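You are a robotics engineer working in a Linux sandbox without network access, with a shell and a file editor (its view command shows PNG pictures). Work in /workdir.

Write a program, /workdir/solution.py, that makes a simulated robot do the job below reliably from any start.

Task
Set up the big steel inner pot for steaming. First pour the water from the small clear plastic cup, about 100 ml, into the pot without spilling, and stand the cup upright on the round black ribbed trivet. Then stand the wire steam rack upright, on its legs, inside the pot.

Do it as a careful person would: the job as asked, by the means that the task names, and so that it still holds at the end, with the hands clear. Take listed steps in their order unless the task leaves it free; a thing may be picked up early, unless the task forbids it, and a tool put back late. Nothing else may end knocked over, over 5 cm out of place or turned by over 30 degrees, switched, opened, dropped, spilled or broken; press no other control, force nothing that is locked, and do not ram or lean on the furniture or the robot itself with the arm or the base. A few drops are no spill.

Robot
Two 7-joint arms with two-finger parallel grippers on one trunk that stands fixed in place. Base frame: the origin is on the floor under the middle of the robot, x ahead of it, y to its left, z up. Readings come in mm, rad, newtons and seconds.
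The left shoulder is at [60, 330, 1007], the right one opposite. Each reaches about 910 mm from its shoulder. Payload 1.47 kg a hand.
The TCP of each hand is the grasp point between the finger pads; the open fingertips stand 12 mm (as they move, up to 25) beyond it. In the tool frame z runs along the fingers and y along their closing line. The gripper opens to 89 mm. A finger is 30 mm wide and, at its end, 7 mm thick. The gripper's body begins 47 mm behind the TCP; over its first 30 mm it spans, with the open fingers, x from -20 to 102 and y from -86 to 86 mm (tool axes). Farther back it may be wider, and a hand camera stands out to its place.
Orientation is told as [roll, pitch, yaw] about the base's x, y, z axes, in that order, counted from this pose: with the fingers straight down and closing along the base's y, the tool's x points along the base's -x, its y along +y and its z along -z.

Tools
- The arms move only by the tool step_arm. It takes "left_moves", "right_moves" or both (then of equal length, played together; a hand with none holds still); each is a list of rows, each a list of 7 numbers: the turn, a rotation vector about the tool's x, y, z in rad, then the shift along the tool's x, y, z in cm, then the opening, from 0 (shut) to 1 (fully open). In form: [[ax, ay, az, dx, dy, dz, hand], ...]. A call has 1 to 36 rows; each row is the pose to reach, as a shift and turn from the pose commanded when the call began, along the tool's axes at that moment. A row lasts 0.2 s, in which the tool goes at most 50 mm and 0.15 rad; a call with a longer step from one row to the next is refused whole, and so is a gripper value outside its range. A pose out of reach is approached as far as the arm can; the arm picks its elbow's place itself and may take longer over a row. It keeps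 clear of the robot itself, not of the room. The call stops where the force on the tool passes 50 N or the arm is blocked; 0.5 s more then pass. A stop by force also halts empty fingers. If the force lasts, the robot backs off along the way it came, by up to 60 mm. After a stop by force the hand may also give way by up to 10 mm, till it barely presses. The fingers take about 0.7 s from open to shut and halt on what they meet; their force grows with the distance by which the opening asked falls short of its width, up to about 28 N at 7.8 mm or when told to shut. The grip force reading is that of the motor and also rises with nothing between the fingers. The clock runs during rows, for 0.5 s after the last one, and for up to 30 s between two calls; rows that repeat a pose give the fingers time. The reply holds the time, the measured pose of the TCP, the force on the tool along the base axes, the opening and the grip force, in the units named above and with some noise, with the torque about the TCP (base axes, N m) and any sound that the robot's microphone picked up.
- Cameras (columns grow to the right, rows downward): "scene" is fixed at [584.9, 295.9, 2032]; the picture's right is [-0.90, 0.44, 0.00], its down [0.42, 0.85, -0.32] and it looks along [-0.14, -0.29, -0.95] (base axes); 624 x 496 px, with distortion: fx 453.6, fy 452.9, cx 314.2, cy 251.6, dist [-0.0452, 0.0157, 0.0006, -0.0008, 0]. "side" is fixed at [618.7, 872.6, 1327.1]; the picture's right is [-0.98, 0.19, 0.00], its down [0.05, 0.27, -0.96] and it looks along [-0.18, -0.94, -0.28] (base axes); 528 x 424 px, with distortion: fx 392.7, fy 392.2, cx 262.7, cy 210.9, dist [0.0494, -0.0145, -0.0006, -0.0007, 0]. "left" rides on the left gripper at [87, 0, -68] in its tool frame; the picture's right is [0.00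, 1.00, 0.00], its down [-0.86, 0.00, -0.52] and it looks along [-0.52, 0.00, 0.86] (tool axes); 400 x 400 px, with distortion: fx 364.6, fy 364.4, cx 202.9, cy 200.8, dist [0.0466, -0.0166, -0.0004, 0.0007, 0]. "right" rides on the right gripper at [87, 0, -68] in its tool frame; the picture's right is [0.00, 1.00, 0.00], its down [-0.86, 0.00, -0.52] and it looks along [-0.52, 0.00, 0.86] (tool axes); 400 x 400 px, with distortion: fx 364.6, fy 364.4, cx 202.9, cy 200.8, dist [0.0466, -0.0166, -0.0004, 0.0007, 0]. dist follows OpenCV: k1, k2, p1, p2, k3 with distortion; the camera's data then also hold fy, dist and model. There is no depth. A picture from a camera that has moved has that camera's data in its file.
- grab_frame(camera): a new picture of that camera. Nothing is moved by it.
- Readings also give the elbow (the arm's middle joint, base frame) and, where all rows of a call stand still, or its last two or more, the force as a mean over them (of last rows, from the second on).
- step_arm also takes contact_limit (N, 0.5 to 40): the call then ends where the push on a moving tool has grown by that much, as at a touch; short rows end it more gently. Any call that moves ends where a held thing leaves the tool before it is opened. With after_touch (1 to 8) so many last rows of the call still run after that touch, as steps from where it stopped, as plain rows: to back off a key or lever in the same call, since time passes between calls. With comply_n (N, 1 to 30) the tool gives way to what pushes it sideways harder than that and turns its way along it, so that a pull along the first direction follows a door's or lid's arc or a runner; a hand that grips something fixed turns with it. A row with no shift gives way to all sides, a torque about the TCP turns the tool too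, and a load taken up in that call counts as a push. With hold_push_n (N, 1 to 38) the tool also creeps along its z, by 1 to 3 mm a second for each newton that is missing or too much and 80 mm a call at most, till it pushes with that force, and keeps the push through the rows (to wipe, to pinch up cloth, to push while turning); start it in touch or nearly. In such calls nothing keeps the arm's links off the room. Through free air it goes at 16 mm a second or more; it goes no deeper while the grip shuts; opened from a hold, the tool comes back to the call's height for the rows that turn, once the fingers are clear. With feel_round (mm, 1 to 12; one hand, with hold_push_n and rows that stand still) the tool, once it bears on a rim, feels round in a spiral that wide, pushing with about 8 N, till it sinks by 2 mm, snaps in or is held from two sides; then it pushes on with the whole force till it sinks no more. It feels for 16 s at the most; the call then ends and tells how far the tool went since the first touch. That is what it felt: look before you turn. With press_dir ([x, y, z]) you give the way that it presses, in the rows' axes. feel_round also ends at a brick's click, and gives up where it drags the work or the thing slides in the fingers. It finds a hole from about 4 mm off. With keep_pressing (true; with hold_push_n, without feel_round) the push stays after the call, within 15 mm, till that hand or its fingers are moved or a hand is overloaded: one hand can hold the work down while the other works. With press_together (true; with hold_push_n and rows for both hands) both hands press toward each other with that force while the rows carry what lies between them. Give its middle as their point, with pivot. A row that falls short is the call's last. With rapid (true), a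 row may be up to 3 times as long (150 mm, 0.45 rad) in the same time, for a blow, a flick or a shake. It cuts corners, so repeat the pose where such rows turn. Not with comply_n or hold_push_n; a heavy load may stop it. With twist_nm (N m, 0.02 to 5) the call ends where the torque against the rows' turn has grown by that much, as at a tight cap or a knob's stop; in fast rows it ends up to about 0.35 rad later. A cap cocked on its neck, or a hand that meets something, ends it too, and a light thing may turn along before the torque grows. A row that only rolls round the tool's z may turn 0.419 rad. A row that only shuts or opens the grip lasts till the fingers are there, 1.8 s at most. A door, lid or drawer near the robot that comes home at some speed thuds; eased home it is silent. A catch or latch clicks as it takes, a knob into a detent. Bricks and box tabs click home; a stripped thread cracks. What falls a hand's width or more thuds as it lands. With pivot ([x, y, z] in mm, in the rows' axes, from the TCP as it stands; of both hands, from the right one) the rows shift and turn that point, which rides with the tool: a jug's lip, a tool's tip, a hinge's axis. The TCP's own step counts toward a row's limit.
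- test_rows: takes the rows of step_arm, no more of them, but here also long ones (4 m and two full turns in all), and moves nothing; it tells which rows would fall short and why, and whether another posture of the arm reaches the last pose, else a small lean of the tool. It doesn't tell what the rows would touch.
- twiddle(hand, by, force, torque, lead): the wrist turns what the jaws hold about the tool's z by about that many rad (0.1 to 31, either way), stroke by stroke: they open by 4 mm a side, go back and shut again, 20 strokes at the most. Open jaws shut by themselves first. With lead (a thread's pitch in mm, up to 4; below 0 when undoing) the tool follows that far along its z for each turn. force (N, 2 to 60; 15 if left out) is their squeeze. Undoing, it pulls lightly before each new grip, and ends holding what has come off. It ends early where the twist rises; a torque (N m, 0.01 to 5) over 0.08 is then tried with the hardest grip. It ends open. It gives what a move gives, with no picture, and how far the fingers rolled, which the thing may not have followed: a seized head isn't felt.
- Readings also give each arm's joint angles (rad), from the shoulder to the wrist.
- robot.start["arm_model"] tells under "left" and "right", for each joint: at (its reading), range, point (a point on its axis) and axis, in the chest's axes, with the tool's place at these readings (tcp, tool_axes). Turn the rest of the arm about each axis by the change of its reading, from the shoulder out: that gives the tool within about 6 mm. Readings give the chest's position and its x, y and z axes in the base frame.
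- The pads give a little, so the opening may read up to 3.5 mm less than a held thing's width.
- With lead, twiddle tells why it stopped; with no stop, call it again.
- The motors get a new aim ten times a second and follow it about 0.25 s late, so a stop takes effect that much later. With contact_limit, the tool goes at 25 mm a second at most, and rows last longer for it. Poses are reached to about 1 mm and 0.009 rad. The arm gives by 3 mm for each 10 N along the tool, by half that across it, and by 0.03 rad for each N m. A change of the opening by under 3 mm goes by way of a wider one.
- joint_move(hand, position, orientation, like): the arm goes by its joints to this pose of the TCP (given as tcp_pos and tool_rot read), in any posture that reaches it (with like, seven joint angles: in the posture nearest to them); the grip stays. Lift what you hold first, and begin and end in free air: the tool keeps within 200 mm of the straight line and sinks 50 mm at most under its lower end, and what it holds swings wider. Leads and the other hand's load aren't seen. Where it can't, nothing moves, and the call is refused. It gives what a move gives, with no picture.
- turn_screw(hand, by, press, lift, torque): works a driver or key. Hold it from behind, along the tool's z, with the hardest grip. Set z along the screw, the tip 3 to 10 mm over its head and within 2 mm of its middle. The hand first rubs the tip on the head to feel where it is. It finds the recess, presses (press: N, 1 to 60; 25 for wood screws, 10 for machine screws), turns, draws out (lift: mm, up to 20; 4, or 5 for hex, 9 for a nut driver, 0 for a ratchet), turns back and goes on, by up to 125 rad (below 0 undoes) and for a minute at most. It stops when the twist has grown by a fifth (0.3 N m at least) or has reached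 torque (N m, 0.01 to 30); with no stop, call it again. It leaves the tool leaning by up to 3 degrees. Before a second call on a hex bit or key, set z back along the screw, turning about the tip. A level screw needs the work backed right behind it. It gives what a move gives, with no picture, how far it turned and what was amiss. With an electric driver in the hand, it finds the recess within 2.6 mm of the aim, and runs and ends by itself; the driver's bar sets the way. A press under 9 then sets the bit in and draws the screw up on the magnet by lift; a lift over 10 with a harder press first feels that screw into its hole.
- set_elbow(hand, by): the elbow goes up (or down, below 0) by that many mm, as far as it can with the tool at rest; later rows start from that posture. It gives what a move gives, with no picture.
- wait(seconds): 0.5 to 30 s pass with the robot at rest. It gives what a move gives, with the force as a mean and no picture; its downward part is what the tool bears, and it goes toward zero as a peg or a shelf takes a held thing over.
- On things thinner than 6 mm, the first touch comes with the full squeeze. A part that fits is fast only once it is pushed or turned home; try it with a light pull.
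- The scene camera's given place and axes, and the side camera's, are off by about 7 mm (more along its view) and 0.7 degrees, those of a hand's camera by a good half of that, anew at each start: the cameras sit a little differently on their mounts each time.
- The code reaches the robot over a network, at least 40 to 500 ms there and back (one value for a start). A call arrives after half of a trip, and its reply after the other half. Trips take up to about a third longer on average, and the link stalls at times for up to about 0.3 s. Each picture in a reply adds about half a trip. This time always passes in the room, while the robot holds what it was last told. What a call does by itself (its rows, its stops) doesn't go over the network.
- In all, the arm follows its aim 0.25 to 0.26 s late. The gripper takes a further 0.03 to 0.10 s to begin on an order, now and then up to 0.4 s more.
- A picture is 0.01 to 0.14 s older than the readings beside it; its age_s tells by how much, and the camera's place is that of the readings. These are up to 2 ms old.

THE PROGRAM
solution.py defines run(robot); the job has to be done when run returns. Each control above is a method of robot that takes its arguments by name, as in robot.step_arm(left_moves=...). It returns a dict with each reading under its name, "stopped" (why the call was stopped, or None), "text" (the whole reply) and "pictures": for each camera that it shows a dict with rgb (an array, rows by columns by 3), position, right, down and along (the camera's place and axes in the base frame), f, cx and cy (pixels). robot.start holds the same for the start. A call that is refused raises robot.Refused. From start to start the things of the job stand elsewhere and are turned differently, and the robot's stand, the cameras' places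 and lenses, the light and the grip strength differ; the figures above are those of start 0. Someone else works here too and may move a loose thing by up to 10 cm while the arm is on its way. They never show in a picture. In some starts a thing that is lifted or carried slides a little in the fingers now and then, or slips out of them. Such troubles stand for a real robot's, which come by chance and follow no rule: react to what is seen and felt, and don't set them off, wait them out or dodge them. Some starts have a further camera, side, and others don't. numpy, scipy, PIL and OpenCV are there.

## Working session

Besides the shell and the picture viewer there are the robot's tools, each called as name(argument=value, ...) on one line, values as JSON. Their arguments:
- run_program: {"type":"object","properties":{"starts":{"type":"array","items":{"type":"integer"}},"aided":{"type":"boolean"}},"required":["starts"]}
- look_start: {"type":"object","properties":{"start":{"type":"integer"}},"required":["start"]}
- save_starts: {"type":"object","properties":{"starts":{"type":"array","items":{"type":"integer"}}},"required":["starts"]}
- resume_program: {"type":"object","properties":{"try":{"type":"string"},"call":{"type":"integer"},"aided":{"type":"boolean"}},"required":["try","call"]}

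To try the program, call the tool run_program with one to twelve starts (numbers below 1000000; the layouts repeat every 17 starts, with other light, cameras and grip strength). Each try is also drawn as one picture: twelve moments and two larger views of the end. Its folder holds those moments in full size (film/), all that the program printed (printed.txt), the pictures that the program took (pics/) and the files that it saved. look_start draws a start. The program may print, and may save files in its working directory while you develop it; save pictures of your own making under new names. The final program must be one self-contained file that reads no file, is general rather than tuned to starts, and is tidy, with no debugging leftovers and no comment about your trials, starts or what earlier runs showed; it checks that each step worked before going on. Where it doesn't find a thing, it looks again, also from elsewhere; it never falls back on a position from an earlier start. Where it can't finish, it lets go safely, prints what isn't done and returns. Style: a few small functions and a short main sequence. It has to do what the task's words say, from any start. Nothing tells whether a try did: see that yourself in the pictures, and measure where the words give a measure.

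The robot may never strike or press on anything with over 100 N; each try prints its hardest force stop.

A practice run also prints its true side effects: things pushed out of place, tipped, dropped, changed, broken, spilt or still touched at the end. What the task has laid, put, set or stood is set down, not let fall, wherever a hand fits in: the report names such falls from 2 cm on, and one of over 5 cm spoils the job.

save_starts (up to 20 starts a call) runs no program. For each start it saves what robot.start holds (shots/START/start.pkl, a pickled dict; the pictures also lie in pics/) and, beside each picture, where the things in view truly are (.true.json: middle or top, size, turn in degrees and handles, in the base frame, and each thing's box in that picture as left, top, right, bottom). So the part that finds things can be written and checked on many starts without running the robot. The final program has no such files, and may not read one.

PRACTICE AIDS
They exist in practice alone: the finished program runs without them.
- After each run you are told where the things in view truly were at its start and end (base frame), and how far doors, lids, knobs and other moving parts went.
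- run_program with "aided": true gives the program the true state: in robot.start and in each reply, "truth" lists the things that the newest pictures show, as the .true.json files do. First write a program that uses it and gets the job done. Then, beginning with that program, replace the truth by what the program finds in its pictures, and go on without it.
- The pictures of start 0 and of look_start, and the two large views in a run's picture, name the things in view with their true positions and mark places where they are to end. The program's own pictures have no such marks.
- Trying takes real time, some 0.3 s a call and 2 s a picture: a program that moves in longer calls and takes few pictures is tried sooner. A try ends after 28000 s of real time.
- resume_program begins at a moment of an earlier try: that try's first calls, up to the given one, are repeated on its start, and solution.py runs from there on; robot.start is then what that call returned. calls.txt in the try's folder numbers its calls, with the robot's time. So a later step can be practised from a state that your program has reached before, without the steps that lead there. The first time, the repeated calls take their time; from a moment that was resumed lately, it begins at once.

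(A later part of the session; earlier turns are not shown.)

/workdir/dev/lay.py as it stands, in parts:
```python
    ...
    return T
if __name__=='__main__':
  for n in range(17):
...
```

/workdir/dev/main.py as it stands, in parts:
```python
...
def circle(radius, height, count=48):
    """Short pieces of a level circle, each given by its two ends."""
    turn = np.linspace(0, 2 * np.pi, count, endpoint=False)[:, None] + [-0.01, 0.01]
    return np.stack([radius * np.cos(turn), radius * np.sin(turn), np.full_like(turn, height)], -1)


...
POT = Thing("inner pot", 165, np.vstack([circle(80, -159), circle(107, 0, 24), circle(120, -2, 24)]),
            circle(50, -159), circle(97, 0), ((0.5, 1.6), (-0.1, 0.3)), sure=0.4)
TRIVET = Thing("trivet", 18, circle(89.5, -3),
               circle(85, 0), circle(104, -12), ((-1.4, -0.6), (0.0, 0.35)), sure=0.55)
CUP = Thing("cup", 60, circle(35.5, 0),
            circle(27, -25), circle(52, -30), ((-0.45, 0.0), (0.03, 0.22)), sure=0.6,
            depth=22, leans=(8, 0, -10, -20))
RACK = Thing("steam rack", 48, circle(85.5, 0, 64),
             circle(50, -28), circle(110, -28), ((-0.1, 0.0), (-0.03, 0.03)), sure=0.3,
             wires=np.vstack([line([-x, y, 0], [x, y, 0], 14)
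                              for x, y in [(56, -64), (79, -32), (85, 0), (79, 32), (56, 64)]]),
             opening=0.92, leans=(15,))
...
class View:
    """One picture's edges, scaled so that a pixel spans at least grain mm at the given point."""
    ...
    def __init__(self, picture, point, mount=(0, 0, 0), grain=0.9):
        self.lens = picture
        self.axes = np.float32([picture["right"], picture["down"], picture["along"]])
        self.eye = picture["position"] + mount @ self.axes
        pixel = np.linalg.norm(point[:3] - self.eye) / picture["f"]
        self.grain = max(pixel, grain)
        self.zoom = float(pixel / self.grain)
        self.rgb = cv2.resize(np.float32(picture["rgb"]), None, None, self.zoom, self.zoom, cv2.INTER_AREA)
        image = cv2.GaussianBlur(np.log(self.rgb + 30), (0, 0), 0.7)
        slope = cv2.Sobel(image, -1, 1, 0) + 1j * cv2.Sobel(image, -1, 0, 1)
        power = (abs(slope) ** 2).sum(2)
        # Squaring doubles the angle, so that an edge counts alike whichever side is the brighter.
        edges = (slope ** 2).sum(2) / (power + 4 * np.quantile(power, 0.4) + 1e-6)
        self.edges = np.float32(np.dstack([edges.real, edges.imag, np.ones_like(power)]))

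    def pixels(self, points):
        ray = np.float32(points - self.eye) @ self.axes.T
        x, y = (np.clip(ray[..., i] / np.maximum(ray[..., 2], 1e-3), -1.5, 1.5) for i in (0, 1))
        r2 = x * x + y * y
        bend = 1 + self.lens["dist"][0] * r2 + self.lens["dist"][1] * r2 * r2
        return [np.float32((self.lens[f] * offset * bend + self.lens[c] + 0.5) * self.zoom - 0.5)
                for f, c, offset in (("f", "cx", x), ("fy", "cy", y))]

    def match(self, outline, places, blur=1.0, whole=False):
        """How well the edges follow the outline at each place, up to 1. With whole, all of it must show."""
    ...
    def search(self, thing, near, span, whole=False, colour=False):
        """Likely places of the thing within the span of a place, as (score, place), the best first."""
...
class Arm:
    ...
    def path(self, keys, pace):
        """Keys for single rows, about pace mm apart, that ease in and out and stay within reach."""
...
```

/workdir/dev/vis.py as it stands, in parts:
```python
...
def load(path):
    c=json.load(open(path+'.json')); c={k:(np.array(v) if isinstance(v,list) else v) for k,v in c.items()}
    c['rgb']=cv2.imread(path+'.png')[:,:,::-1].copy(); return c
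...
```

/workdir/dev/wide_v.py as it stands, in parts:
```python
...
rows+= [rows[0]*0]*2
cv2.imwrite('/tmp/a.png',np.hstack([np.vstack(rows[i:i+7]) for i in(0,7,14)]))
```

```bash
cd /workdir; for n in 0 2 11; do echo == $n; grep -v '^ *$' runs/007_start$n/printed.txt | cut -c1-150; done
```

```text
== 0
l 9.7 n 40 [  75  280 1300    0    0]  w 88.6  
r 19.2 n 39 [ -75  280 1300    0    0]  w 89.0  
  see inner pot 950 0.75/0.17 [ 643    6 1075    0]  ERR [ -6.9 -13.9] 
  see trivet 950 0.96/0.17 [660 275 928   0]  ERR [-10. -15.] 
  see cup 950 0.76/0.40 [439 184 970   0]  ERR [ -6.9 -15.7] 
  see steam rack 950 0.23/0.18 [ 458 -336  958  -53]  ERR [ -7.4 -15.2] 
l 33.6 n 29 [ -29  539 1300   43    0]  w 88.6  
  see inner pot 200 0.83/0.11 [ 651   22 1075    0] moved 17 ERR [1.4 2. ] odd 0.00
l 37.4 n 9 [  -5  499 1300   38    0]  w 88.6  
  see trivet 200 0.96/0.09 [672 293 928   0] moved 21 ERR [1.6 3.1] odd 0.00
l 40.5 n 7 [ -21  377 1300   25    0]  w 88.6  
  see cup 200 0.82/0.28 [449 202 970   0] moved 20 ERR [2.9 2.2] odd 0.23
l 42.9 n 3 [ -18  379 1300   26    0]  w 88.6  
l 45.0 n 6 [ -18  409 1160    8    0]  w 88.6  
  see cup 130 0.88/0.39 [447 202 970   0] moved 1 ERR [1.  1.9] 
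l 53.2 n 32 [ -18  407 1015    8    0]  w 88.6  
  see cup 130 0.78/0.54 [446 201 970   0] moved 1 ERR [-0.2  1. ] 
l 58.0 n 16 [-18 407 948   8   0]  w 88.6  
l 63.5 n 13 [ -18  410 1160    8    0]  w 70.1  
l 67.2 n 14 [ -28  619 1160    8    0]  w 68.9  
  see inner pot 130 0.70/0.32 [ 652   21 1075    0] moved 0 ERR [1.6 1.2] 
l 82.1 n 53 [ -28  672 1190  108    0]  w 68.9  
  weigh 0.3
l 92.8 n 30 [ -28  619 1161    8    0]  w 67.3  
  weigh 0.17
l 100.8 n 16 [  -3  613 1160    8    0]  w 67.3  
  see trivet 130 0.84/0.27 [671 292 928   0] moved 1 ERR [0.6 2.1] 
l 103.1 n 3 [  -4  612 1160    8    0]  w 67.3  
l 119.5 n 75 [ -4 612 941   8   0] off [ 0.  -0.4 19.7  0.  -0.2] w 67.3 stopped in row 19 (left hand): the force on the tool changed 
l 124.3 n 12 [  -4  611 1160    8    0]  w 88.9  
l 126.5 n 7 [  -4  505 1300   39    0]  w 88.9  
  see cup 200 0.81/0.15 [672 295 988   0] moved 2 ERR [1.7 2.8] odd 0.11
l 130.2 n 9 [ -28  540 1300   43    0]  w 88.9  
  see inner pot 200 0.84/0.12 [ 651   22 1075    0] moved 1 ERR [1.4 2.2] odd 0.00
l 136.9 n 24 [  75  280 1300    0    0]  w 88.9  
r 141.0 n 15 [  -1  372 1300   25    0]  w 89.0  
  see steam rack 200 0.47/0.10 [ 467 -319  958  -51] moved 19 ERR [2.1 2.1] odd 0.00
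r 143.3 n 3 [   2  378 1300   25    0]  w 89.0  
r 147.4 n 10 [   2  407 1160   15  -53]  w 82.2  
  see steam rack 130 0.55/0.27 [ 467 -321  958  -51] moved 2 ERR [ 2.  -0.1] 
r 156.2 n 34 [   1  407 1003   15  -53]  w 82.2  
  see steam rack 130 0.59/0.26 [ 524 -263  958  -52] moved 81 ERR [-0.7  0.2] 
Trouble: the steam rack was moved, or something is in the way
r 163.8 n 10 [   2  407 1160   15  -53]  w 82.2  
r 168.8 n 21 [ -75  280 1300    0    0]  w 82.2  
l 175.4 n 29 [ -28  539 1300   43    0] off [ 0.   0.3 -2.7 -0.4 -0. ] w 88.9  
  see inner pot 200 0.81/0.09 [ 651   22 1075    0] moved 0 ERR [1.4 2.1] odd 0.00
l 182.0 n 24 [  75  280 1300    0    0] off [ 0.3 -0.2 -3.7 -0.3 -0.3] w 88.9  
r 186.7 n 19 [   8  416 1300   30    0]  w 82.2  
  see steam rack 200 0.47/0.16 [ 527 -260  958  -52] moved 3 ERR [2.3 2.8] odd 0.00
r 189.1 n 3 [   9  418 1300   30    0]  w 82.2  
r 192.4 n 12 [   9  472 1160   15  -61]  w 82.2  
  see steam rack 130 0.56/0.28 [ 528 -264  958  -52] moved 3 ERR [ 2.7 -0.6] 
r 201.4 n 35 [   8  472 1003   15  -60]  w 82.2  
  see steam rack 130 0.48/0.39 [ 527 -264  958  -51] moved 0 ERR [ 2.3 -1.2] 
r 205.4 n 11 [  8 472 958  15 -60]  w 82.2  
r 210.7 n 13 [   9  473 1161   15  -61]  w 70.0  
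r 216.6 n 25 [  31  688 1180   23    0]  w 70.0  
  see inner pot 130 0.61/0.31 [ 651   22 1075    0] moved 0 ERR [1.4 1.7] 
r 235.6 n 84 [ 31 688 937  15   0] off [-0.   0.8 25.3  0.1  0. ] w 69.6 stopped in row 21 (right hand): the force on the tool change 
r 240.2 n 13 [  31  688 1180   23    0]  w 82.5  
r 246.8 n 29 [ -75  280 1300    0    0]  w 82.5  
l 253.5 n 29 [ -28  539 1300   43    0]  w 88.9  
  see steam rack 200 0.48/0.27 [656  21 962  32] moved 4 ERR [ 5.  -0.1] odd 1.90
l 260.0 n 24 [  75  280 1300    0    0]  w 88.9  
== 2
l 9.3 n 40 [  75  280 1300    0    0]  w 89.0  
r 18.4 n 40 [ -75  280 1300    0    0]  w 89.0  
  see inner pot 950 0.66/-0.04 [ 476  495 1075    0]  ERR [ -5.1 -13.6] 
  see trivet 950 0.74/0.02 [300 700 928   0]  ERR [ -3.8 -13.6] 
  see cup 950 0.66/0.22 [364 357 970   0]  ERR [ -3.2 -13.4] 
  see steam rack 950 0.21/0.09 [581 161 958  80]  ERR [-11.5  -8. ] 
l 29.4 n 13 [  22  403 1300   28    0]  w 89.0  
  see inner pot 200 0.79/0.16 [ 481  509 1075    0] moved 14 ERR [-0.3 -0.1] odd 0.00
l 32.6 n 9 [  57  399 1300   28    0]  w 89.0  
  see trivet 200 0.94/0.08 [304 713 928   0] moved 13 ERR [-0.4 -0.5] odd 0.00
l 36.0 n 12 [   5  314 1300   19    0]  w 89.0  
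  see cup 200 0.81/0.20 [367 369 970   0] moved 12 ERR [-0.2 -1.4] odd 0.00
l 37.8 n 3 [   7  317 1300   19    0]  w 89.0  
l 42.0 n 18 [   7  309 1160  -10 -100]  w 89.0  
  see cup 130 0.84/0.39 [368 369 970   0] moved 1 ERR [ 0.5 -0.6] 
l 49.5 n 32 [   7  310 1015  -10 -100]  w 89.0  
  see cup 130 0.76/0.37 [367 369 970   0] moved 0 ERR [-0.2 -0.8] 
l 53.6 n 16 [   7  309  948  -10 -100]  w 89.0  
l 58.3 n 13 [   7  309 1161  -10 -100]  w 69.7  
l 65.8 n 35 [  23  457 1160    5    0]  w 69.7  
  see inner pot 130 0.50/0.48 [ 482  508 1075    0] moved 1 ERR [ 0.6 -1. ] 
l 77.7 n 48 [  23  463 1160   90    0]  w 69.7  
  weigh 0.31
l 87.5 n 28 [  23  458 1160    5    0]  w 69.7  
  weigh 0.19
l 94.8 n 16 [  58  454 1160    5    0]  w 69.7  
  see trivet 130 0.86/0.30 [304 713 928   0] moved 0 ERR [-0.4 -0.7] 
l 97.3 n 7 [  58  454 1160  -10    0]  w 69.7  
l 112.7 n 76 [ 58 454 941 -10   0] off [ 0.  -0.  25.1 -0.1 -0.3] w 69.7 stopped in row 17 (left hand): the force on the tool changed 
l 116.9 n 12 [  57  454 1161  -10    0]  w 88.6  
l 119.1 n 8 [  58  407 1300   29    0]  w 88.6  
  see cup 200 0.82/0.07 [302 711 988   0] moved 2 ERR [-0.6 -1.6] odd 0.63
l 122.0 n 9 [  23  409 1300   29    0]  w 88.6  
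  see inner pot 200 0.74/0.12 [ 481  509 1075    0] moved 1 ERR [-0.3 -0.5] odd 0.00
l 125.7 n 11 [ -18  466 1300   35    0]  w 88.6  
  see steam rack 200 0.33/0.10 [594 171 958  79] moved 16 ERR [1.3 2.2] odd 0.00
l 127.4 n 3 [ -17  471 1300   36    0]  w 88.6  
l 131.9 n 15 [ -17  558 1160   15  -85]  w 82.0  
  see steam rack 130 0.48/0.30 [593 168 958  78] moved 3 ERR [-0.1 -0.7] 
l 140.2 n 35 [ -17  557 1003   15  -85]  w 81.7  
  see steam rack 130 0.55/0.25 [546 197 958  80] moved 55 ERR [ 0.6 -3.1] 
Trouble: the steam rack was moved, or something is in the way
l 145.1 n 11 [ -16  558 1159   15  -85]  w 82.3  
l 151.5 n 21 [  23  409 1300   29    0]  w 82.3  
  see inner pot 200 0.73/0.12 [ 481  509 1075    0] moved 0 ERR [-0.3 -0.2] odd 0.00
l 154.8 n 10 [ -15  438 1300   32    0]  w 82.3  
  see steam rack 200 0.41/0.11 [544 198 958  80] moved 1 ERR [-0.7 -1.6] odd 0.00
l 156.6 n 3 [ -15  437 1300   32    0]  w 82.3  
l 160.3 n 15 [ -15  502 1160   15  -85]  w 81.3  
  see steam rack 130 0.49/0.26 [545 200 958  79] moved 1 ERR [-0.4 -0.3] 
l 168.8 n 36 [ -15  502 1003   15  -86]  w 81.3  
  see steam rack 130 0.38/0.34 [544 197 958  81] moved 2 ERR [-1.  -2.6] 
l 172.2 n 11 [-15 502 958  15 -86]  w 81.3  
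l 177.2 n 13 [ -15  502 1160   15  -85]  w 69.6  
l 185.0 n 36 [  23  457 1180   15    0]  w 69.6  
  see inner pot 130 0.63/0.34 [ 481  509 1075    0] moved 0 ERR [ 0.3 -0.5] 
l 202.6 n 84 [ 23 458 937  15   0] off [ 0.   0.4 25.1 -0.1 -0.1] w 69.6 stopped in row 20 (left hand): the force on the tool changed 
l 206.8 n 13 [  23  458 1180   15    0]  w 82.4  
l 208.5 n 6 [  23  409 1300   29    0]  w 82.4  
  see steam rack 200 0.49/0.18 [489 512 962  22] moved 8 ERR [10.2  3.7] odd 2.02
l 212.4 n 14 [  75  280 1300    0    0]  w 82.4  
== 11
l 9.5 n 40 [  75  280 1300    0    0]  w 89.0  
r 18.9 n 40 [ -75  280 1300    0    0]  w 89.0  
  see inner pot 950 0.60/-0.07 [ 651  -36 1075    0]  ERR [ 1.1 -6.1] 
  see trivet 950 0.90/-0.20 [717 233 928   0]  ERR [ 2.3 -4.5] 
  see cup 950 0.62/0.24 [460 327 970   0]  ERR [  4.  -10.4] 
  see steam rack 950 0.27/0.16 [ 468 -395  958   39]  ERR [ -3.7 -12.6] 
r 33.4 n 28 [  26  535 1300   42    0]  w 89.0  
  see inner pot 200 0.69/0.19 [ 649  -31 1075    0] moved 5 ERR [-1.4 -1.4] odd 0.00
r 39.9 n 24 [ -75  280 1300    0    0]  w 89.0  
l 45.4 n 24 [  -8  538 1300   43    0]  w 89.0  
  see trivet 200 0.97/0.11 [716 237 928   0] moved 4 ERR [ 1.3 -0.3] odd 0.00
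l 48.2 n 7 [   0  373 1300   25    0]  w 89.0  
  see cup 200 0.75/0.23 [455 338 970   0] moved 12 ERR [-0.8  1. ] odd 0.00
l 50.4 n 3 [   1  370 1300   25    0]  w 89.0  
l 52.3 n 6 [   1  395 1160    8    0]  w 89.0  
  see cup 130 0.88/0.32 [456 338 970   0] moved 0 ERR [-0.2  1. ] 
l 60.2 n 32 [   1  396 1015    8    0]  w 89.0  
  see cup 130 0.81/0.44 [455 337 970   0] moved 0 ERR [-0.7  0.5] 
l 64.7 n 16 [  1 396 948   8   0]  w 89.0  
l 69.9 n 13 [   1  394 1160    8    0]  w 69.9  
l 75.4 n 24 [ -32  619 1160    8    0]  w 69.9  
  see inner pot 130 0.79/0.24 [ 648  -29 1075    0] moved 2 ERR [-2.5  0.8] 
l 90.4 n 54 [ -31  694 1190  108    0]  w 67.3  
  weigh 0.17
l 101.0 n 31 [ -32  620 1159    8    0]  w 66.0  
  weigh 0.1
l 108.5 n 15 [  -8  619 1160    8    0]  w 66.0  
  see trivet 130 0.94/0.24 [715 236 928   0] moved 1 ERR [-0.2 -0.5] 
l 110.5 n 3 [  -8  619 1160    8    0]  w 66.0  
l 127.2 n 77 [ -8 662 941   8   0] off [-0.  -0.2 16.3 -0.1  0.1] w 66.0 stopped in row 20 (left hand): the force on the tool changed 
l 131.7 n 13 [  -8  619 1160    8    0]  w 88.4  
l 133.9 n 7 [  -8  536 1300   42    0]  w 88.4  
  see cup 200 0.79/0.20 [713 237 988   0] moved 1 ERR [-0.9  0.6] odd 0.08
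l 139.8 n 21 [  75  280 1300    0    0]  w 88.4  
r 146.1 n 28 [  27  535 1300   42    0]  w 89.0  
  see inner pot 200 0.73/0.18 [ 649  -31 1075    0] moved 2 ERR [-1.3 -1.3] odd 0.00
r 150.2 n 12 [  -9  382 1300   26    0]  w 89.0  
  see steam rack 200 0.44/0.20 [ 472 -381  958   38] moved 13 ERR [0.  0.5] odd 0.00
r 152.4 n 3 [  -7  383 1300   26    0]  w 89.0  
r 156.1 n 9 [  -7  415 1160   15   45]  w 82.2  
  see steam rack 130 0.56/0.21 [ 474 -380  958   37] moved 2 ERR [2.5 2. ] 
r 164.7 n 35 [  -7  418 1003   15   43]  w 82.2  
  see steam rack 130 0.48/0.47 [ 474 -380  958   37] moved 0 ERR [1.9 2.2] 
r 168.5 n 11 [ -7 417 958  15  43]  w 82.2  
r 173.7 n 13 [  -7  415 1160   15   45]  w 70.0  
r 179.6 n 26 [  27  660 1180   18    0]  w 69.5  
  see inner pot 130 0.60/0.30 [ 649  -30 1075    0] moved 0 ERR [-0.9 -0.5] 
r 197.5 n 85 [ 27 661 937  15   0] off [ 0.   0.1 31.3  0.  -0.1] w 69.5 stopped in row 18 (right hand): the force on the tool change 
r 202.0 n 13 [  27  659 1180   18    0]  w 82.5  
r 204.2 n 7 [  27  536 1300   42    0]  w 82.5  
  see steam rack 200 0.62/0.37 [643 -33 962  26] moved 6 ERR [-3. -2.] odd 2.09
r 210.4 n 24 [ -75  280 1300    0    0]  w 82.5  
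```

View /workdir/runs/007_start2/film.png

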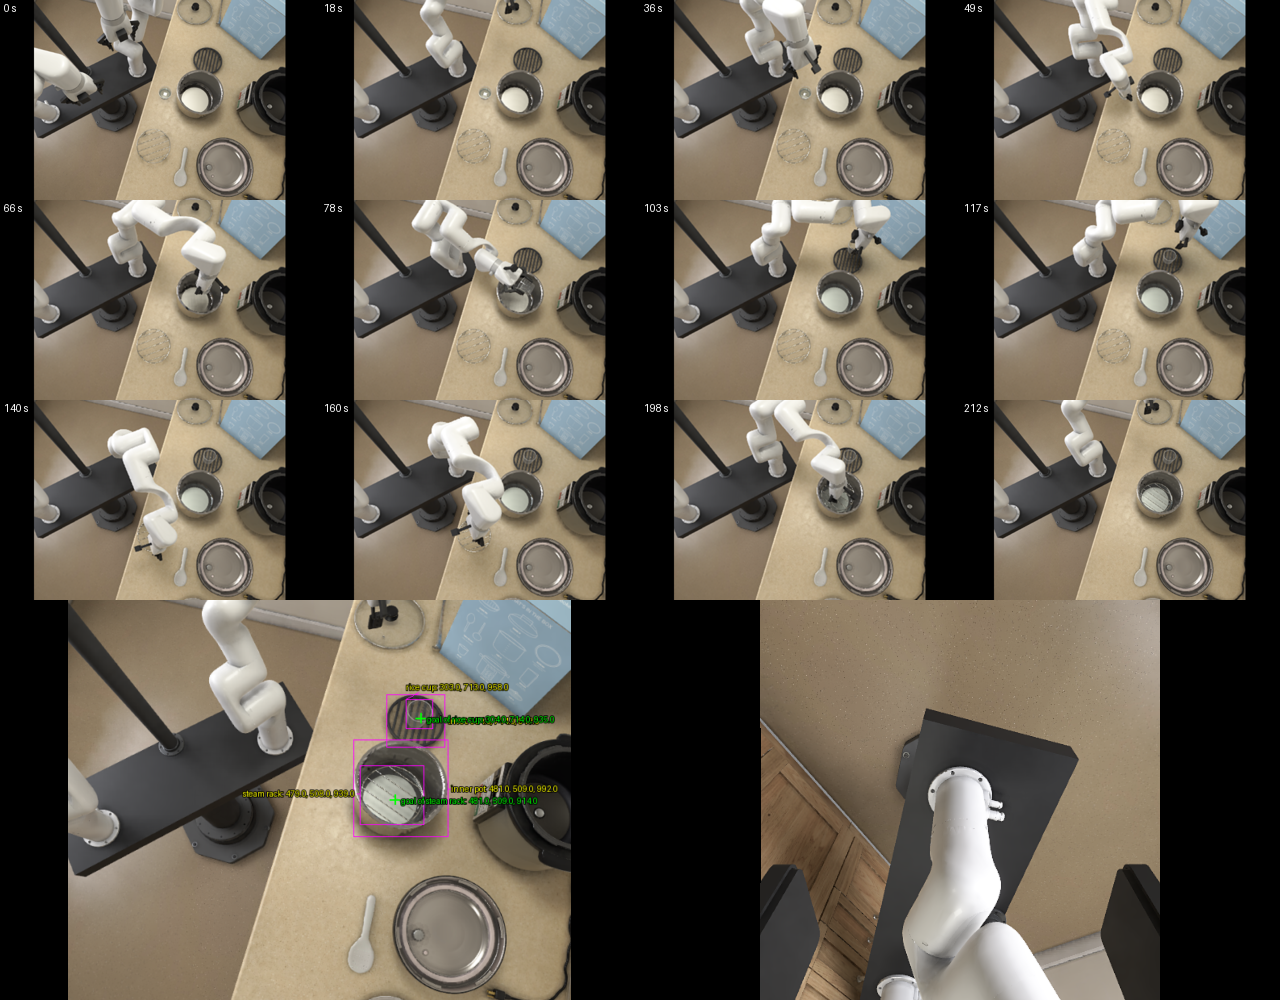

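run_program(starts=[1,6,7,8,12,14,16,20], aided=true)

```text
start 1: the program ran to its end; ended at 222 s after 61 calls; force stops 0; side effects: none; picture: runs/008_start1/film.png
truly, at the start (base frame, mm): rice cup middle [471.0, 254.0, 940.0], turned -81.0 degrees; inner pot middle [719.0, 9.0, 992.0], turned 89.0 degrees; trivet middle [670.0, 240.0, 919.0], turned -90.0 degrees; steam rack middle [514.0, -428.0, 935.0], turned 175.0 degrees; inner pot top [719.0, 9.0, 914.0], turned 89.0 degrees
truly, at the end (base frame, mm): rice cup middle [669.0, 240.0, 958.0], turned -79.0 degrees; inner pot middle [719.0, 9.0, 992.0], turned 89.0 degrees; trivet middle [670.0, 240.0, 919.0], turned -90.0 degrees; steam rack middle [716.0, 9.0, 939.0], turned -153.0 degrees; inner pot top [719.0, 9.0, 914.0], turned 89.0 degrees
truly, parts that move: minus key slides from 0 (shut) to 2 (open) mm: -0 at the start, -0 to -0 on the way, -0 at the end; plus key slides from 0 (shut) to 2 (open) mm: -0 at the start, -0 to -0 on the way, -0 at the end; rice key slides from 0 (shut) to 2 (open) mm: -0 at the start, -0 to -0 on the way, -0 at the end; meat key slides from 0 (shut) to 2 (open) mm: -0 at the start, -0 to -0 on the way, -0 at the end; steam key slides from 0 (shut) to 2 (open) mm: -0 at the start, -0 to -0 on the way, -0 at the end; box near outer flap turns from 0 (shut) to 150 (open) degrees: 6.4 at the start, 6.4 to 6.4 on the way, 6.4 at the end; top drawer unit drawer slides from 0 (shut) to 475 (open) mm: 0 at the start, 0 to 0 on the way, 0 at the end; second drawer unit drawer slides from 0 (shut) to 475 (open) mm: 0 at the start, 0 to 0 on the way, 0 at the end

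start 6: the program ran to its end; ended at 242 s after 75 calls; force stops 0; side effects: none; picture: runs/008_start6/film.png
truly, at the start (base frame, mm): rice cup middle [314.0, -40.0, 940.0], turned 57.0 degrees; inner pot middle [545.0, -53.0, 992.0], turned -90.0 degrees; trivet middle [606.0, 188.0, 919.0], turned 94.0 degrees; steam rack middle [336.0, -426.0, 935.0], turned -148.0 degrees; inner pot top [545.0, -53.0, 914.0], turned -90.0 degrees
truly, at the end (base frame, mm): rice cup middle [605.0, 189.0, 958.0], turned 99.0 degrees; inner pot middle [545.0, -53.0, 992.0], turned -90.0 degrees; trivet middle [606.0, 188.0, 919.0], turned 94.0 degrees; steam rack middle [542.0, -54.0, 939.0], turned -150.0 degrees; inner pot top [545.0, -53.0, 914.0], turned -90.0 degrees; glass lid middle [360.0, 550.0, 935.0], turned -90.0 degrees
truly, parts that move: plus key slides from 0 (shut) to 2 (open) mm: -0 at the start, -0 to -0 on the way, -0 at the end; minus key slides from 0 (shut) to 2 (open) mm: -0 at the start, -0 to -0 on the way, -0 at the end; steam key slides from 0 (shut) to 2 (open) mm: -0 at the start, -0 to -0 on the way, -0 at the end; meat key slides from 0 (shut) to 2 (open) mm: -0 at the start, -0 to -0 on the way, -0 at the end; rice key slides from 0 (shut) to 2 (open) mm: -0 at the start, -0 to -0 on the way, -0 at the end; warm key slides from 0 (shut) to 2 (open) mm: -0 at the start, -0 to -0 on the way, -0 at the end; slow key slides from 0 (shut) to 2 (open) mm: -0 at the start, -0 to -0 on the way, -0 at the end; sear key slides from 0 (shut) to 2 (open) mm: -0 at the start, -0 to -0 on the way, -0 at the end

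start 7: the program ran to its end; ended at 203 s after 61 calls; force stops 0; side effects: none; picture: runs/008_start7/film.png
truly, at the start (base frame, mm): rice cup middle [237.0, 198.0, 940.0], turned -7.0 degrees; inner pot middle [450.0, -130.0, 992.0], turned -90.0 degrees; trivet middle [461.0, 125.0, 919.0], turned 92.0 degrees; steam rack middle [294.0, -452.0, 935.0], turned 176.0 degrees; inner pot top [450.0, -130.0, 914.0], turned -90.0 degrees; minus key middle [691.0, -34.0, 1068.0], slid to -0.0 (shut 0.0, open 2.0); plus key middle [688.0, -122.0, 1068.0], slid to -0.0 (shut 0.0, open 2.0); rice key middle [691.0, -42.0, 1022.0], slid to -0.0 (shut 0.0, open 2.0); meat key middle [689.0, -78.0, 1022.0], slid to -0.0 (shut 0.0, open 2.0); sear key middle [691.0, -42.0, 993.0], slid to -0.0 (shut 0.0, open 2.0); steam key middle [688.0, -114.0, 1022.0], slid to -0.0 (shut 0.0, open 2.0); slow key middle [689.0, -78.0, 993.0], slid to -0.0 (shut 0.0, open 2.0); warm key middle [688.0, -114.0, 993.0], slid to -0.0 (shut 0.0, open 2.0)
truly, at the end (base frame, mm): rice cup middle [463.0, 123.0, 958.0], turned 2.0 degrees; inner pot middle [450.0, -130.0, 992.0], turned -90.0 degrees; trivet middle [461.0, 125.0, 919.0], turned 92.0 degrees; steam rack middle [450.0, -132.0, 939.0], turned -154.0 degrees; inner pot top [450.0, -130.0, 914.0], turned -90.0 degrees; glass lid middle [310.0, 500.0, 935.0], turned -90.0 degrees
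truly, parts that move: minus key slides from 0 (shut) to 2 (open) mm: -0 at the start, -0 to -0 on the way, -0 at the end; plus key slides from 0 (shut) to 2 (open) mm: -0 at the start, -0 to -0 on the way, -0 at the end; rice key slides from 0 (shut) to 2 (open) mm: -0 at the start, -0 to -0 on the way, -0 at the end; meat key slides from 0 (shut) to 2 (open) mm: -0 at the start, -0 to -0 on the way, -0 at the end; sear key slides from 0 (shut) to 2 (open) mm: -0 at the start, -0 to -0 on the way, -0 at the end; steam key slides from 0 (shut) to 2 (open) mm: -0 at the start, -0 to -0 on the way, -0 at the end; slow key slides from 0 (shut) to 2 (open) mm: -0 at the start, -0 to -0 on the way, -0 at the end; warm key slides from 0 (shut) to 2 (open) mm: -0 at the start, -0 to -0 on the way, -0 at the end

start 8: the program ran to its end; ended at 171 s after 58 calls; force stops 0; side effects: none; picture: runs/008_start8/film.png
truly, at the start (base frame, mm): rice cup middle [56.0, 665.0, 940.0], turned -19.0 degrees; inner pot middle [481.0, 509.0, 992.0], turned -45.0 degrees; trivet middle [354.0, 726.0, 919.0], turned -134.0 degrees; steam rack middle [590.0, 167.0, 935.0], turned 57.0 degrees; inner pot top [481.0, 509.0, 914.0], turned -45.0 degrees; glass lid middle [-64.0, 856.0, 935.0], turned -45.0 degrees
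truly, at the end (base frame, mm): rice cup middle [354.0, 727.0, 958.0], turned -56.0 degrees; inner pot middle [481.0, 509.0, 992.0], turned -45.0 degrees; trivet middle [354.0, 726.0, 919.0], turned -134.0 degrees; steam rack middle [481.0, 508.0, 939.0], turned 23.0 degrees; inner pot top [481.0, 509.0, 914.0], turned -45.0 degrees
truly, parts that move: plus key slides from 0 (shut) to 2 (open) mm: -0 at the start, -0 to -0 on the way, -0 at the end; minus key slides from 0 (shut) to 2 (open) mm: -0 at the start, -0 to -0 on the way, -0 at the end; steam key slides from 0 (shut) to 2 (open) mm: -0 at the start, -0 to -0 on the way, -0 at the end; meat key slides from 0 (shut) to 2 (open) mm: -0 at the start, -0 to -0 on the way, -0 at the end; rice key slides from 0 (shut) to 2 (open) mm: -0 at the start, -0 to -0 on the way, -0 at the end; warm key slides from 0 (shut) to 2 (open) mm: -0 at the start, -0 to -0 on the way, -0 at the end; slow key slides from 0 (shut) to 2 (open) mm: -0 at the start, -0 to -0 on the way, -0 at the end; sear key slides from 0 (shut) to 2 (open) mm: -0 at the start, -0 to -0 on the way, -0 at the end

start 12: the program ran to its end; ended at 257 s after 74 calls; force stops 0; side effects: none; picture: runs/008_start12/film.png
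truly, at the start (base frame, mm): rice cup middle [400.0, 35.0, 940.0], turned -44.0 degrees; inner pot middle [600.0, -80.0, 992.0], turned -90.0 degrees; trivet middle [666.0, 160.0, 919.0], turned 178.0 degrees; steam rack middle [453.0, -488.0, 935.0], turned 98.0 degrees; inner pot top [600.0, -80.0, 914.0], turned -90.0 degrees
truly, at the end (base frame, mm): rice cup middle [663.0, 159.0, 958.0], turned 1.0 degrees; inner pot middle [600.0, -80.0, 992.0], turned -90.0 degrees; trivet middle [666.0, 160.0, 919.0], turned 178.0 degrees; steam rack middle [600.0, -80.0, 939.0], turned -155.0 degrees; inner pot top [600.0, -80.0, 914.0], turned -90.0 degrees
truly, parts that move: plus key slides from 0 (shut) to 2 (open) mm: -0 at the start, -0 to -0 on the way, -0 at the end; minus key slides from 0 (shut) to 2 (open) mm: -0 at the start, -0 to -0 on the way, -0 at the end; steam key slides from 0 (shut) to 2 (open) mm: -0 at the start, -0 to -0 on the way, -0 at the end; meat key slides from 0 (shut) to 2 (open) mm: -0 at the start, -0 to -0 on the way, -0 at the end; rice key slides from 0 (shut) to 2 (open) mm: -0 at the start, -0 to -0 on the way, -0 at the end; warm key slides from 0 (shut) to 2 (open) mm: -0 at the start, -0 to -0 on the way, -0 at the end; box near outer flap turns from 0 (shut) to 150 (open) degrees: 6.4 at the start, 6.4 to 6.4 on the way, 6.4 at the end; sear key slides from 0 (shut) to 2 (open) mm: -0 at the start, -0 to -0 on the way, -0 at the end

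start 14: the program ran to its end; ended at 203 s after 61 calls; force stops 0; side effects: none; picture: runs/008_start14/film.png
truly, at the start (base frame, mm): rice cup middle [443.0, 59.0, 940.0], turned -138.0 degrees; inner pot middle [650.0, -30.0, 992.0], turned -90.0 degrees; trivet middle [670.0, 218.0, 919.0], turned -90.0 degrees; steam rack middle [504.0, -374.0, 935.0], turned -80.0 degrees; inner pot top [650.0, -30.0, 914.0], turned -90.0 degrees
truly, at the end (base frame, mm): rice cup middle [668.0, 214.0, 958.0], turned -89.0 degrees; inner pot middle [650.0, -30.0, 992.0], turned -90.0 degrees; trivet middle [670.0, 218.0, 919.0], turned -90.0 degrees; steam rack middle [648.0, -29.0, 939.0], turned 27.0 degrees; inner pot top [650.0, -30.0, 914.0], turned -90.0 degrees
truly, parts that move: plus key slides from 0 (shut) to 2 (open) mm: -0 at the start, -0 to -0 on the way, -0 at the end; minus key slides from 0 (shut) to 2 (open) mm: -0 at the start, -0 to -0 on the way, -0 at the end; top drawer unit drawer slides from 0 (shut) to 475 (open) mm: 0 at the start, 0 to 0 on the way, 0 at the end; cancel key slides from 0 (shut) to 2 (open) mm: -0 at the start, -0 to -0 on the way, -0 at the end; steam key slides from 0 (shut) to 2 (open) mm: -0 at the start, -0 to -0 on the way, -0 at the end; meat key slides from 0 (shut) to 2 (open) mm: -0 at the start, -0 to -0 on the way, -0 at the end; rice key slides from 0 (shut) to 2 (open) mm: -0 at the start, -0 to -0 on the way, -0 at the end; warm key slides from 0 (shut) to 2 (open) mm: -0 at the start, -0 to -0 on the way, -0 at the end

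start 16: the program ran to its end; ended at 269 s after 98 calls; force stops 0; side effects: none; picture: runs/008_start16/film.png
truly, at the start (base frame, mm): rice cup middle [413.0, 269.0, 940.0], turned 143.0 degrees; inner pot middle [650.0, -30.0, 992.0], turned -90.0 degrees; trivet middle [740.0, 226.0, 919.0], turned 8.0 degrees; steam rack middle [509.0, -333.0, 935.0], turned -173.0 degrees; inner pot top [650.0, -30.0, 914.0], turned -90.0 degrees
truly, at the end (base frame, mm): rice cup middle [739.0, 228.0, 958.0], turned 144.0 degrees; inner pot middle [650.0, -30.0, 992.0], turned -90.0 degrees; trivet middle [740.0, 226.0, 919.0], turned 8.0 degrees; steam rack middle [647.0, -29.0, 939.0], turned -153.0 degrees; inner pot top [650.0, -30.0, 914.0], turned -90.0 degrees
truly, parts that move: plus key slides from 0 (shut) to 2 (open) mm: -0 at the start, -0 to -0 on the way, -0 at the end; minus key slides from 0 (shut) to 2 (open) mm: -0 at the start, -0 to -0 on the way, -0 at the end; steam key slides from 0 (shut) to 2 (open) mm: -0 at the start, -0 to -0 on the way, -0 at the end; box near outer flap turns from 0 (shut) to 150 (open) degrees: 6.4 at the start, 6.4 to 6.4 on the way, 6.4 at the end; rice key slides from 0 (shut) to 2 (open) mm: -0 at the start, -0 to -0 on the way, -0 at the end; top drawer unit drawer slides from 0 (shut) to 475 (open) mm: 0 at the start, 0 to 0 on the way, 0 at the end; meat key slides from 0 (shut) to 2 (open) mm: -0 at the start, -0 to -0 on the way, -0 at the end; warm key slides from 0 (shut) to 2 (open) mm: -0 at the start, -0 to -0 on the way, -0 at the end

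start 20: the program ran to its end; ended at 231 s after 68 calls; force stops 0; side effects: none; picture: runs/008_start20/film.png
truly, at the start (base frame, mm): rice cup middle [402.0, 402.0, 940.0], turned -160.0 degrees; inner pot middle [600.0, -30.0, 992.0], turned -90.0 degrees; trivet middle [588.0, 210.0, 919.0], turned 86.0 degrees; steam rack middle [443.0, -466.0, 935.0], turned -156.0 degrees; inner pot top [600.0, -30.0, 914.0], turned -90.0 degrees
truly, at the end (base frame, mm): rice cup middle [587.0, 211.0, 958.0], turned 175.0 degrees; inner pot middle [600.0, -30.0, 992.0], turned -90.0 degrees; trivet middle [588.0, 210.0, 919.0], turned 86.0 degrees; steam rack middle [599.0, -30.0, 939.0], turned -151.0 degrees; inner pot top [600.0, -30.0, 914.0], turned -90.0 degrees
truly, parts that move: plus key slides from 0 (shut) to 2 (open) mm: -0 at the start, -0 to -0 on the way, -0 at the end; minus key slides from 0 (shut) to 2 (open) mm: -0 at the start, -0 to -0 on the way, -0 at the end; steam key slides from 0 (shut) to 2 (open) mm: -0 at the start, -0 to -0 on the way, -0 at the end; meat key slides from 0 (shut) to 2 (open) mm: -0 at the start, -0 to -0 on the way, -0 at the end; top drawer unit drawer slides from 0 (shut) to 475 (open) mm: 0 at the start, 0 to 0 on the way, 0 at the end; second drawer unit drawer slides from 0 (shut) to 475 (open) mm: 0 at the start, 0 to 0 on the way, 0 at the end; rice key slides from 0 (shut) to 2 (open) mm: -0 at the start, -0 to -0 on the way, -0 at the end; warm key slides from 0 (shut) to 2 (open) mm: -0 at the start, -0 to -0 on the way, -0 at the end
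```

```bash
cd /workdir; grep -H -B3 Trouble runs/008*/printed.txt | cut -c6-160; cat > dev/stats.py <<'E'
import glob,re,sys,collections,numpy as np
S=collections.defaultdict(list)
for f in sorted(sum((glob.glob(f'runs/{p}*/printed.txt') for p in sys.argv[1:]),[])):
    z=0;w=89
    for l in open(f):
        m=re.match(r'[lr] \S+ n \d+ \[([^]]*)\].* w (\S+)',l)
        if m: z=int(m[1].split()[2]); w=float(m[2])
        m=re.match(r'  see (\D+) (\d+) (\S+)/(\S+) \[([^]]*)\]',l)
        if m:
            e=re.search(r'ERR \[([^]]*)\]',l); e=np.hypot(*map(float,e[1].split())) if e else 0
            S[m[1],int(m[2]),round(z,-2) if m[2]!='950' else 0,w<76,int(m[5].split()[2])].append((float(m[3]),float(m[4]),e,f.split('/')[1]))
for k,v in sorted(S.items()):
    a=np.array([x[:3] for x in v]); print(k,len(v),'min %.2f (%s) med %.2f 2nd max %.2f margin %.2f err %.1f'%(a[:,0].min(),v[a[:,0].argmin()][3],np.median(a[:,0]),a[:,1].max(),(a[:,0]-a[:,1]).min(),a[:,2].max()))
E
python3 dev/stats.py 007 008
cat > dev/looks.py <<'E'
import sys,pickle,glob; sys.path.insert(0,'/workdir/dev')
from main import *
TH={t.name:t for t in(POT,TRIVET,CUP,RACK)}
def looks(*pats):
    for f in sorted(sum((glob.glob(f'/workdir/runs/{p}*/looks.pkl') for p in pats),[])):
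        for name,span,near,lens,eye,T,b in pickle.load(open(f,'rb')):
            ax=np.array([lens['right'],lens['down'],lens['along']])
            yield f.split('/')[3],TH[name],span,near,lens,ax@(eye-lens['position']),T.get({'cup':'rice cup'}.get(name,name)),b
def draw(run,th,near,lens,mount,b,size=320):
    v=View(lens,near,mount,grain=0.01); m=lens['rgb'][:,:,::-1].copy()
    o=th.rings if th.wires is None else np.vstack([th.rings,th.wires])
    P=o[:,0]@Rotation.from_euler('z',b[1][3],degrees=True).as_matrix().T+b[1][:3]
    for u,w in zip(*v.pixels(P)): cv2.circle(m,(int(round(u)),int(round(w))),1,(0,0,255),-1)
    m=cv2.resize(m,(size,size),interpolation=cv2.INTER_AREA); cv2.putText(m,'%s %.2f'%(run,b[0]),(3,15),0,.5,(0,255,0),1); return m
def sheet(ims,n=6):
    while len(ims)%n: ims.append(ims[0]*0)
    cv2.imwrite('/tmp/a.png',np.vstack([np.hstack(ims[i:i+n]) for i in range(0,len(ims),n)]))
if __name__=='__main__':
    A=[];B=[]
    for run,th,span,near,lens,mount,t,b in looks('007','008'):
        if span==130 and th is POT and lens['position'][2]<1250: A.append(draw(run,th,near,lens,mount,b))
        if span==130 and th is RACK and lens['position'][2]<1150: B.append(draw(run,th,near,lens,mount,b))
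    sheet(A+B[:19])
E
python3 dev/looks.py
```

```text
008_start12/printed.txt-  see steam rack 130 0.56/0.28 [ 452 -488  958  -81] moved 0 ERR [-0.9 -0.4] 
008_start12/printed.txt-r 171.7 n 36 [ -22  423 1003   15  -59]  w 81.8  
008_start12/printed.txt-  see steam rack 130 0.36/0.31 [ 447 -400  958  -84] moved 88 ERR [-0.5 -2.4] 
008_start12/printed.txt:Trouble: the steam rack was moved, or something is in the way

008_start16/printed.txt-  see steam rack 130 0.51/0.24 [ 510 -332  958    7] moved 2 ERR [1.2 1.1] 
008_start16/printed.txt-r 153.6 n 37 [   0  450 1003   15    7]  w 82.1  
008_start16/printed.txt-  see steam rack 130 0.46/0.45 [ 495 -302  958    7] moved 34 ERR [-14.5  31.4] 
008_start16/printed.txt:Trouble: the steam rack was moved, or something is in the way

008_start16/printed.txt-  see steam rack 130 0.55/0.24 [ 508 -332  958    7] moved 0 ERR [-0.5  1.3] 
008_start16/printed.txt-r 177.4 n 35 [   0  449 1003   15    7]  w 82.1  
008_start16/printed.txt-  see steam rack 130 0.46/0.44 [ 494 -302  958    7] moved 33 ERR [-15.2  31.4] 
008_start16/printed.txt:Trouble: the steam rack was moved, or something is in the way

008_start16/printed.txt-  see steam rack 130 0.54/0.25 [ 508 -332  958    6] moved 0 ERR [-0.7  1.2] 
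008_start16/printed.txt-r 201.2 n 35 [   0  448 1003   15    6]  w 82.1  
008_start16/printed.txt-  see steam rack 130 0.46/0.45 [ 494 -301  958    7] moved 33 ERR [-15.2  31.5] 
008_start16/printed.txt:Trouble: the steam rack was moved, or something is in the way

008_start6/printed.txt-  see steam rack 130 0.56/0.29 [ 338 -424  958   32] moved 3 ERR [2.3 2. ] 
008_start6/printed.txt-r 168.5 n 35 [ -19  294 1003   15   51]  w 81.9  
008_start6/printed.txt-  see steam rack 130 0.39/0.29 [ 342 -520  958   34] moved 95 ERR [0.4 2.2] 
008_start6/printed.txt:Trouble: the steam rack was moved, or something is in the way
('cup', 130, 1000, False, 970) 11 min 0.75 (008_start7) med 0.80 2nd max 0.54 margin 0.24 err 1.9
('cup', 130, 1200, False, 970) 11 min 0.83 (008_start8) med 0.88 2nd max 0.50 margin 0.37 err 3.6
('cup', 200, 1300, False, 970) 11 min 0.74 (008_start14) med 0.78 2nd max 0.36 margin 0.40 err 5.9
('cup', 200, 1300, False, 988) 11 min 0.73 (008_start14) med 0.79 2nd max 0.24 margin 0.54 err 3.3
('cup', 950, 0, False, 970) 11 min 0.52 (008_start7) med 0.62 2nd max 0.49 margin 0.03 err 29.5
('inner pot', 130, 1200, True, 1075) 22 min 0.44 (008_start7) med 0.60 2nd max 0.48 margin 0.02 err 4.7
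('inner pot', 200, 1300, False, 1075) 29 min 0.54 (008_start7) med 0.71 2nd max 0.28 margin 0.35 err 3.1
('inner pot', 950, 0, False, 1075) 11 min 0.44 (008_start14) med 0.66 2nd max 0.17 margin 0.41 err 20.3
('steam rack', 130, 1000, False, 958) 18 min 0.36 (008_start12) med 0.46 2nd max 0.47 margin 0.01 err 35.0
('steam rack', 130, 1200, False, 958) 18 min 0.48 (007_start2) med 0.55 2nd max 0.33 margin 0.18 err 3.2
('steam rack', 200, 1300, False, 958) 20 min 0.20 (008_start20) med 0.41 2nd max 0.20 margin 0.03 err 320.0
('steam rack', 200, 1300, False, 962) 11 min 0.48 (007_start0) med 0.64 2nd max 0.54 margin 0.12 err 10.9
('steam rack', 950, 0, False, 958) 12 min 0.18 (008_start20) med 0.26 2nd max 0.18 margin 0.01 err 308.6
('trivet', 130, 1200, True, 928) 11 min 0.78 (008_start6) med 0.85 2nd max 0.34 margin 0.45 err 3.5
('trivet', 200, 1300, False, 928) 11 min 0.93 (008_start1) med 0.94 2nd max 0.11 margin 0.84 err 5.1
('trivet', 950, 0, False, 928) 11 min 0.74 (007_start2) med 0.93 2nd max 0.29 margin 0.63 err 25.0
```

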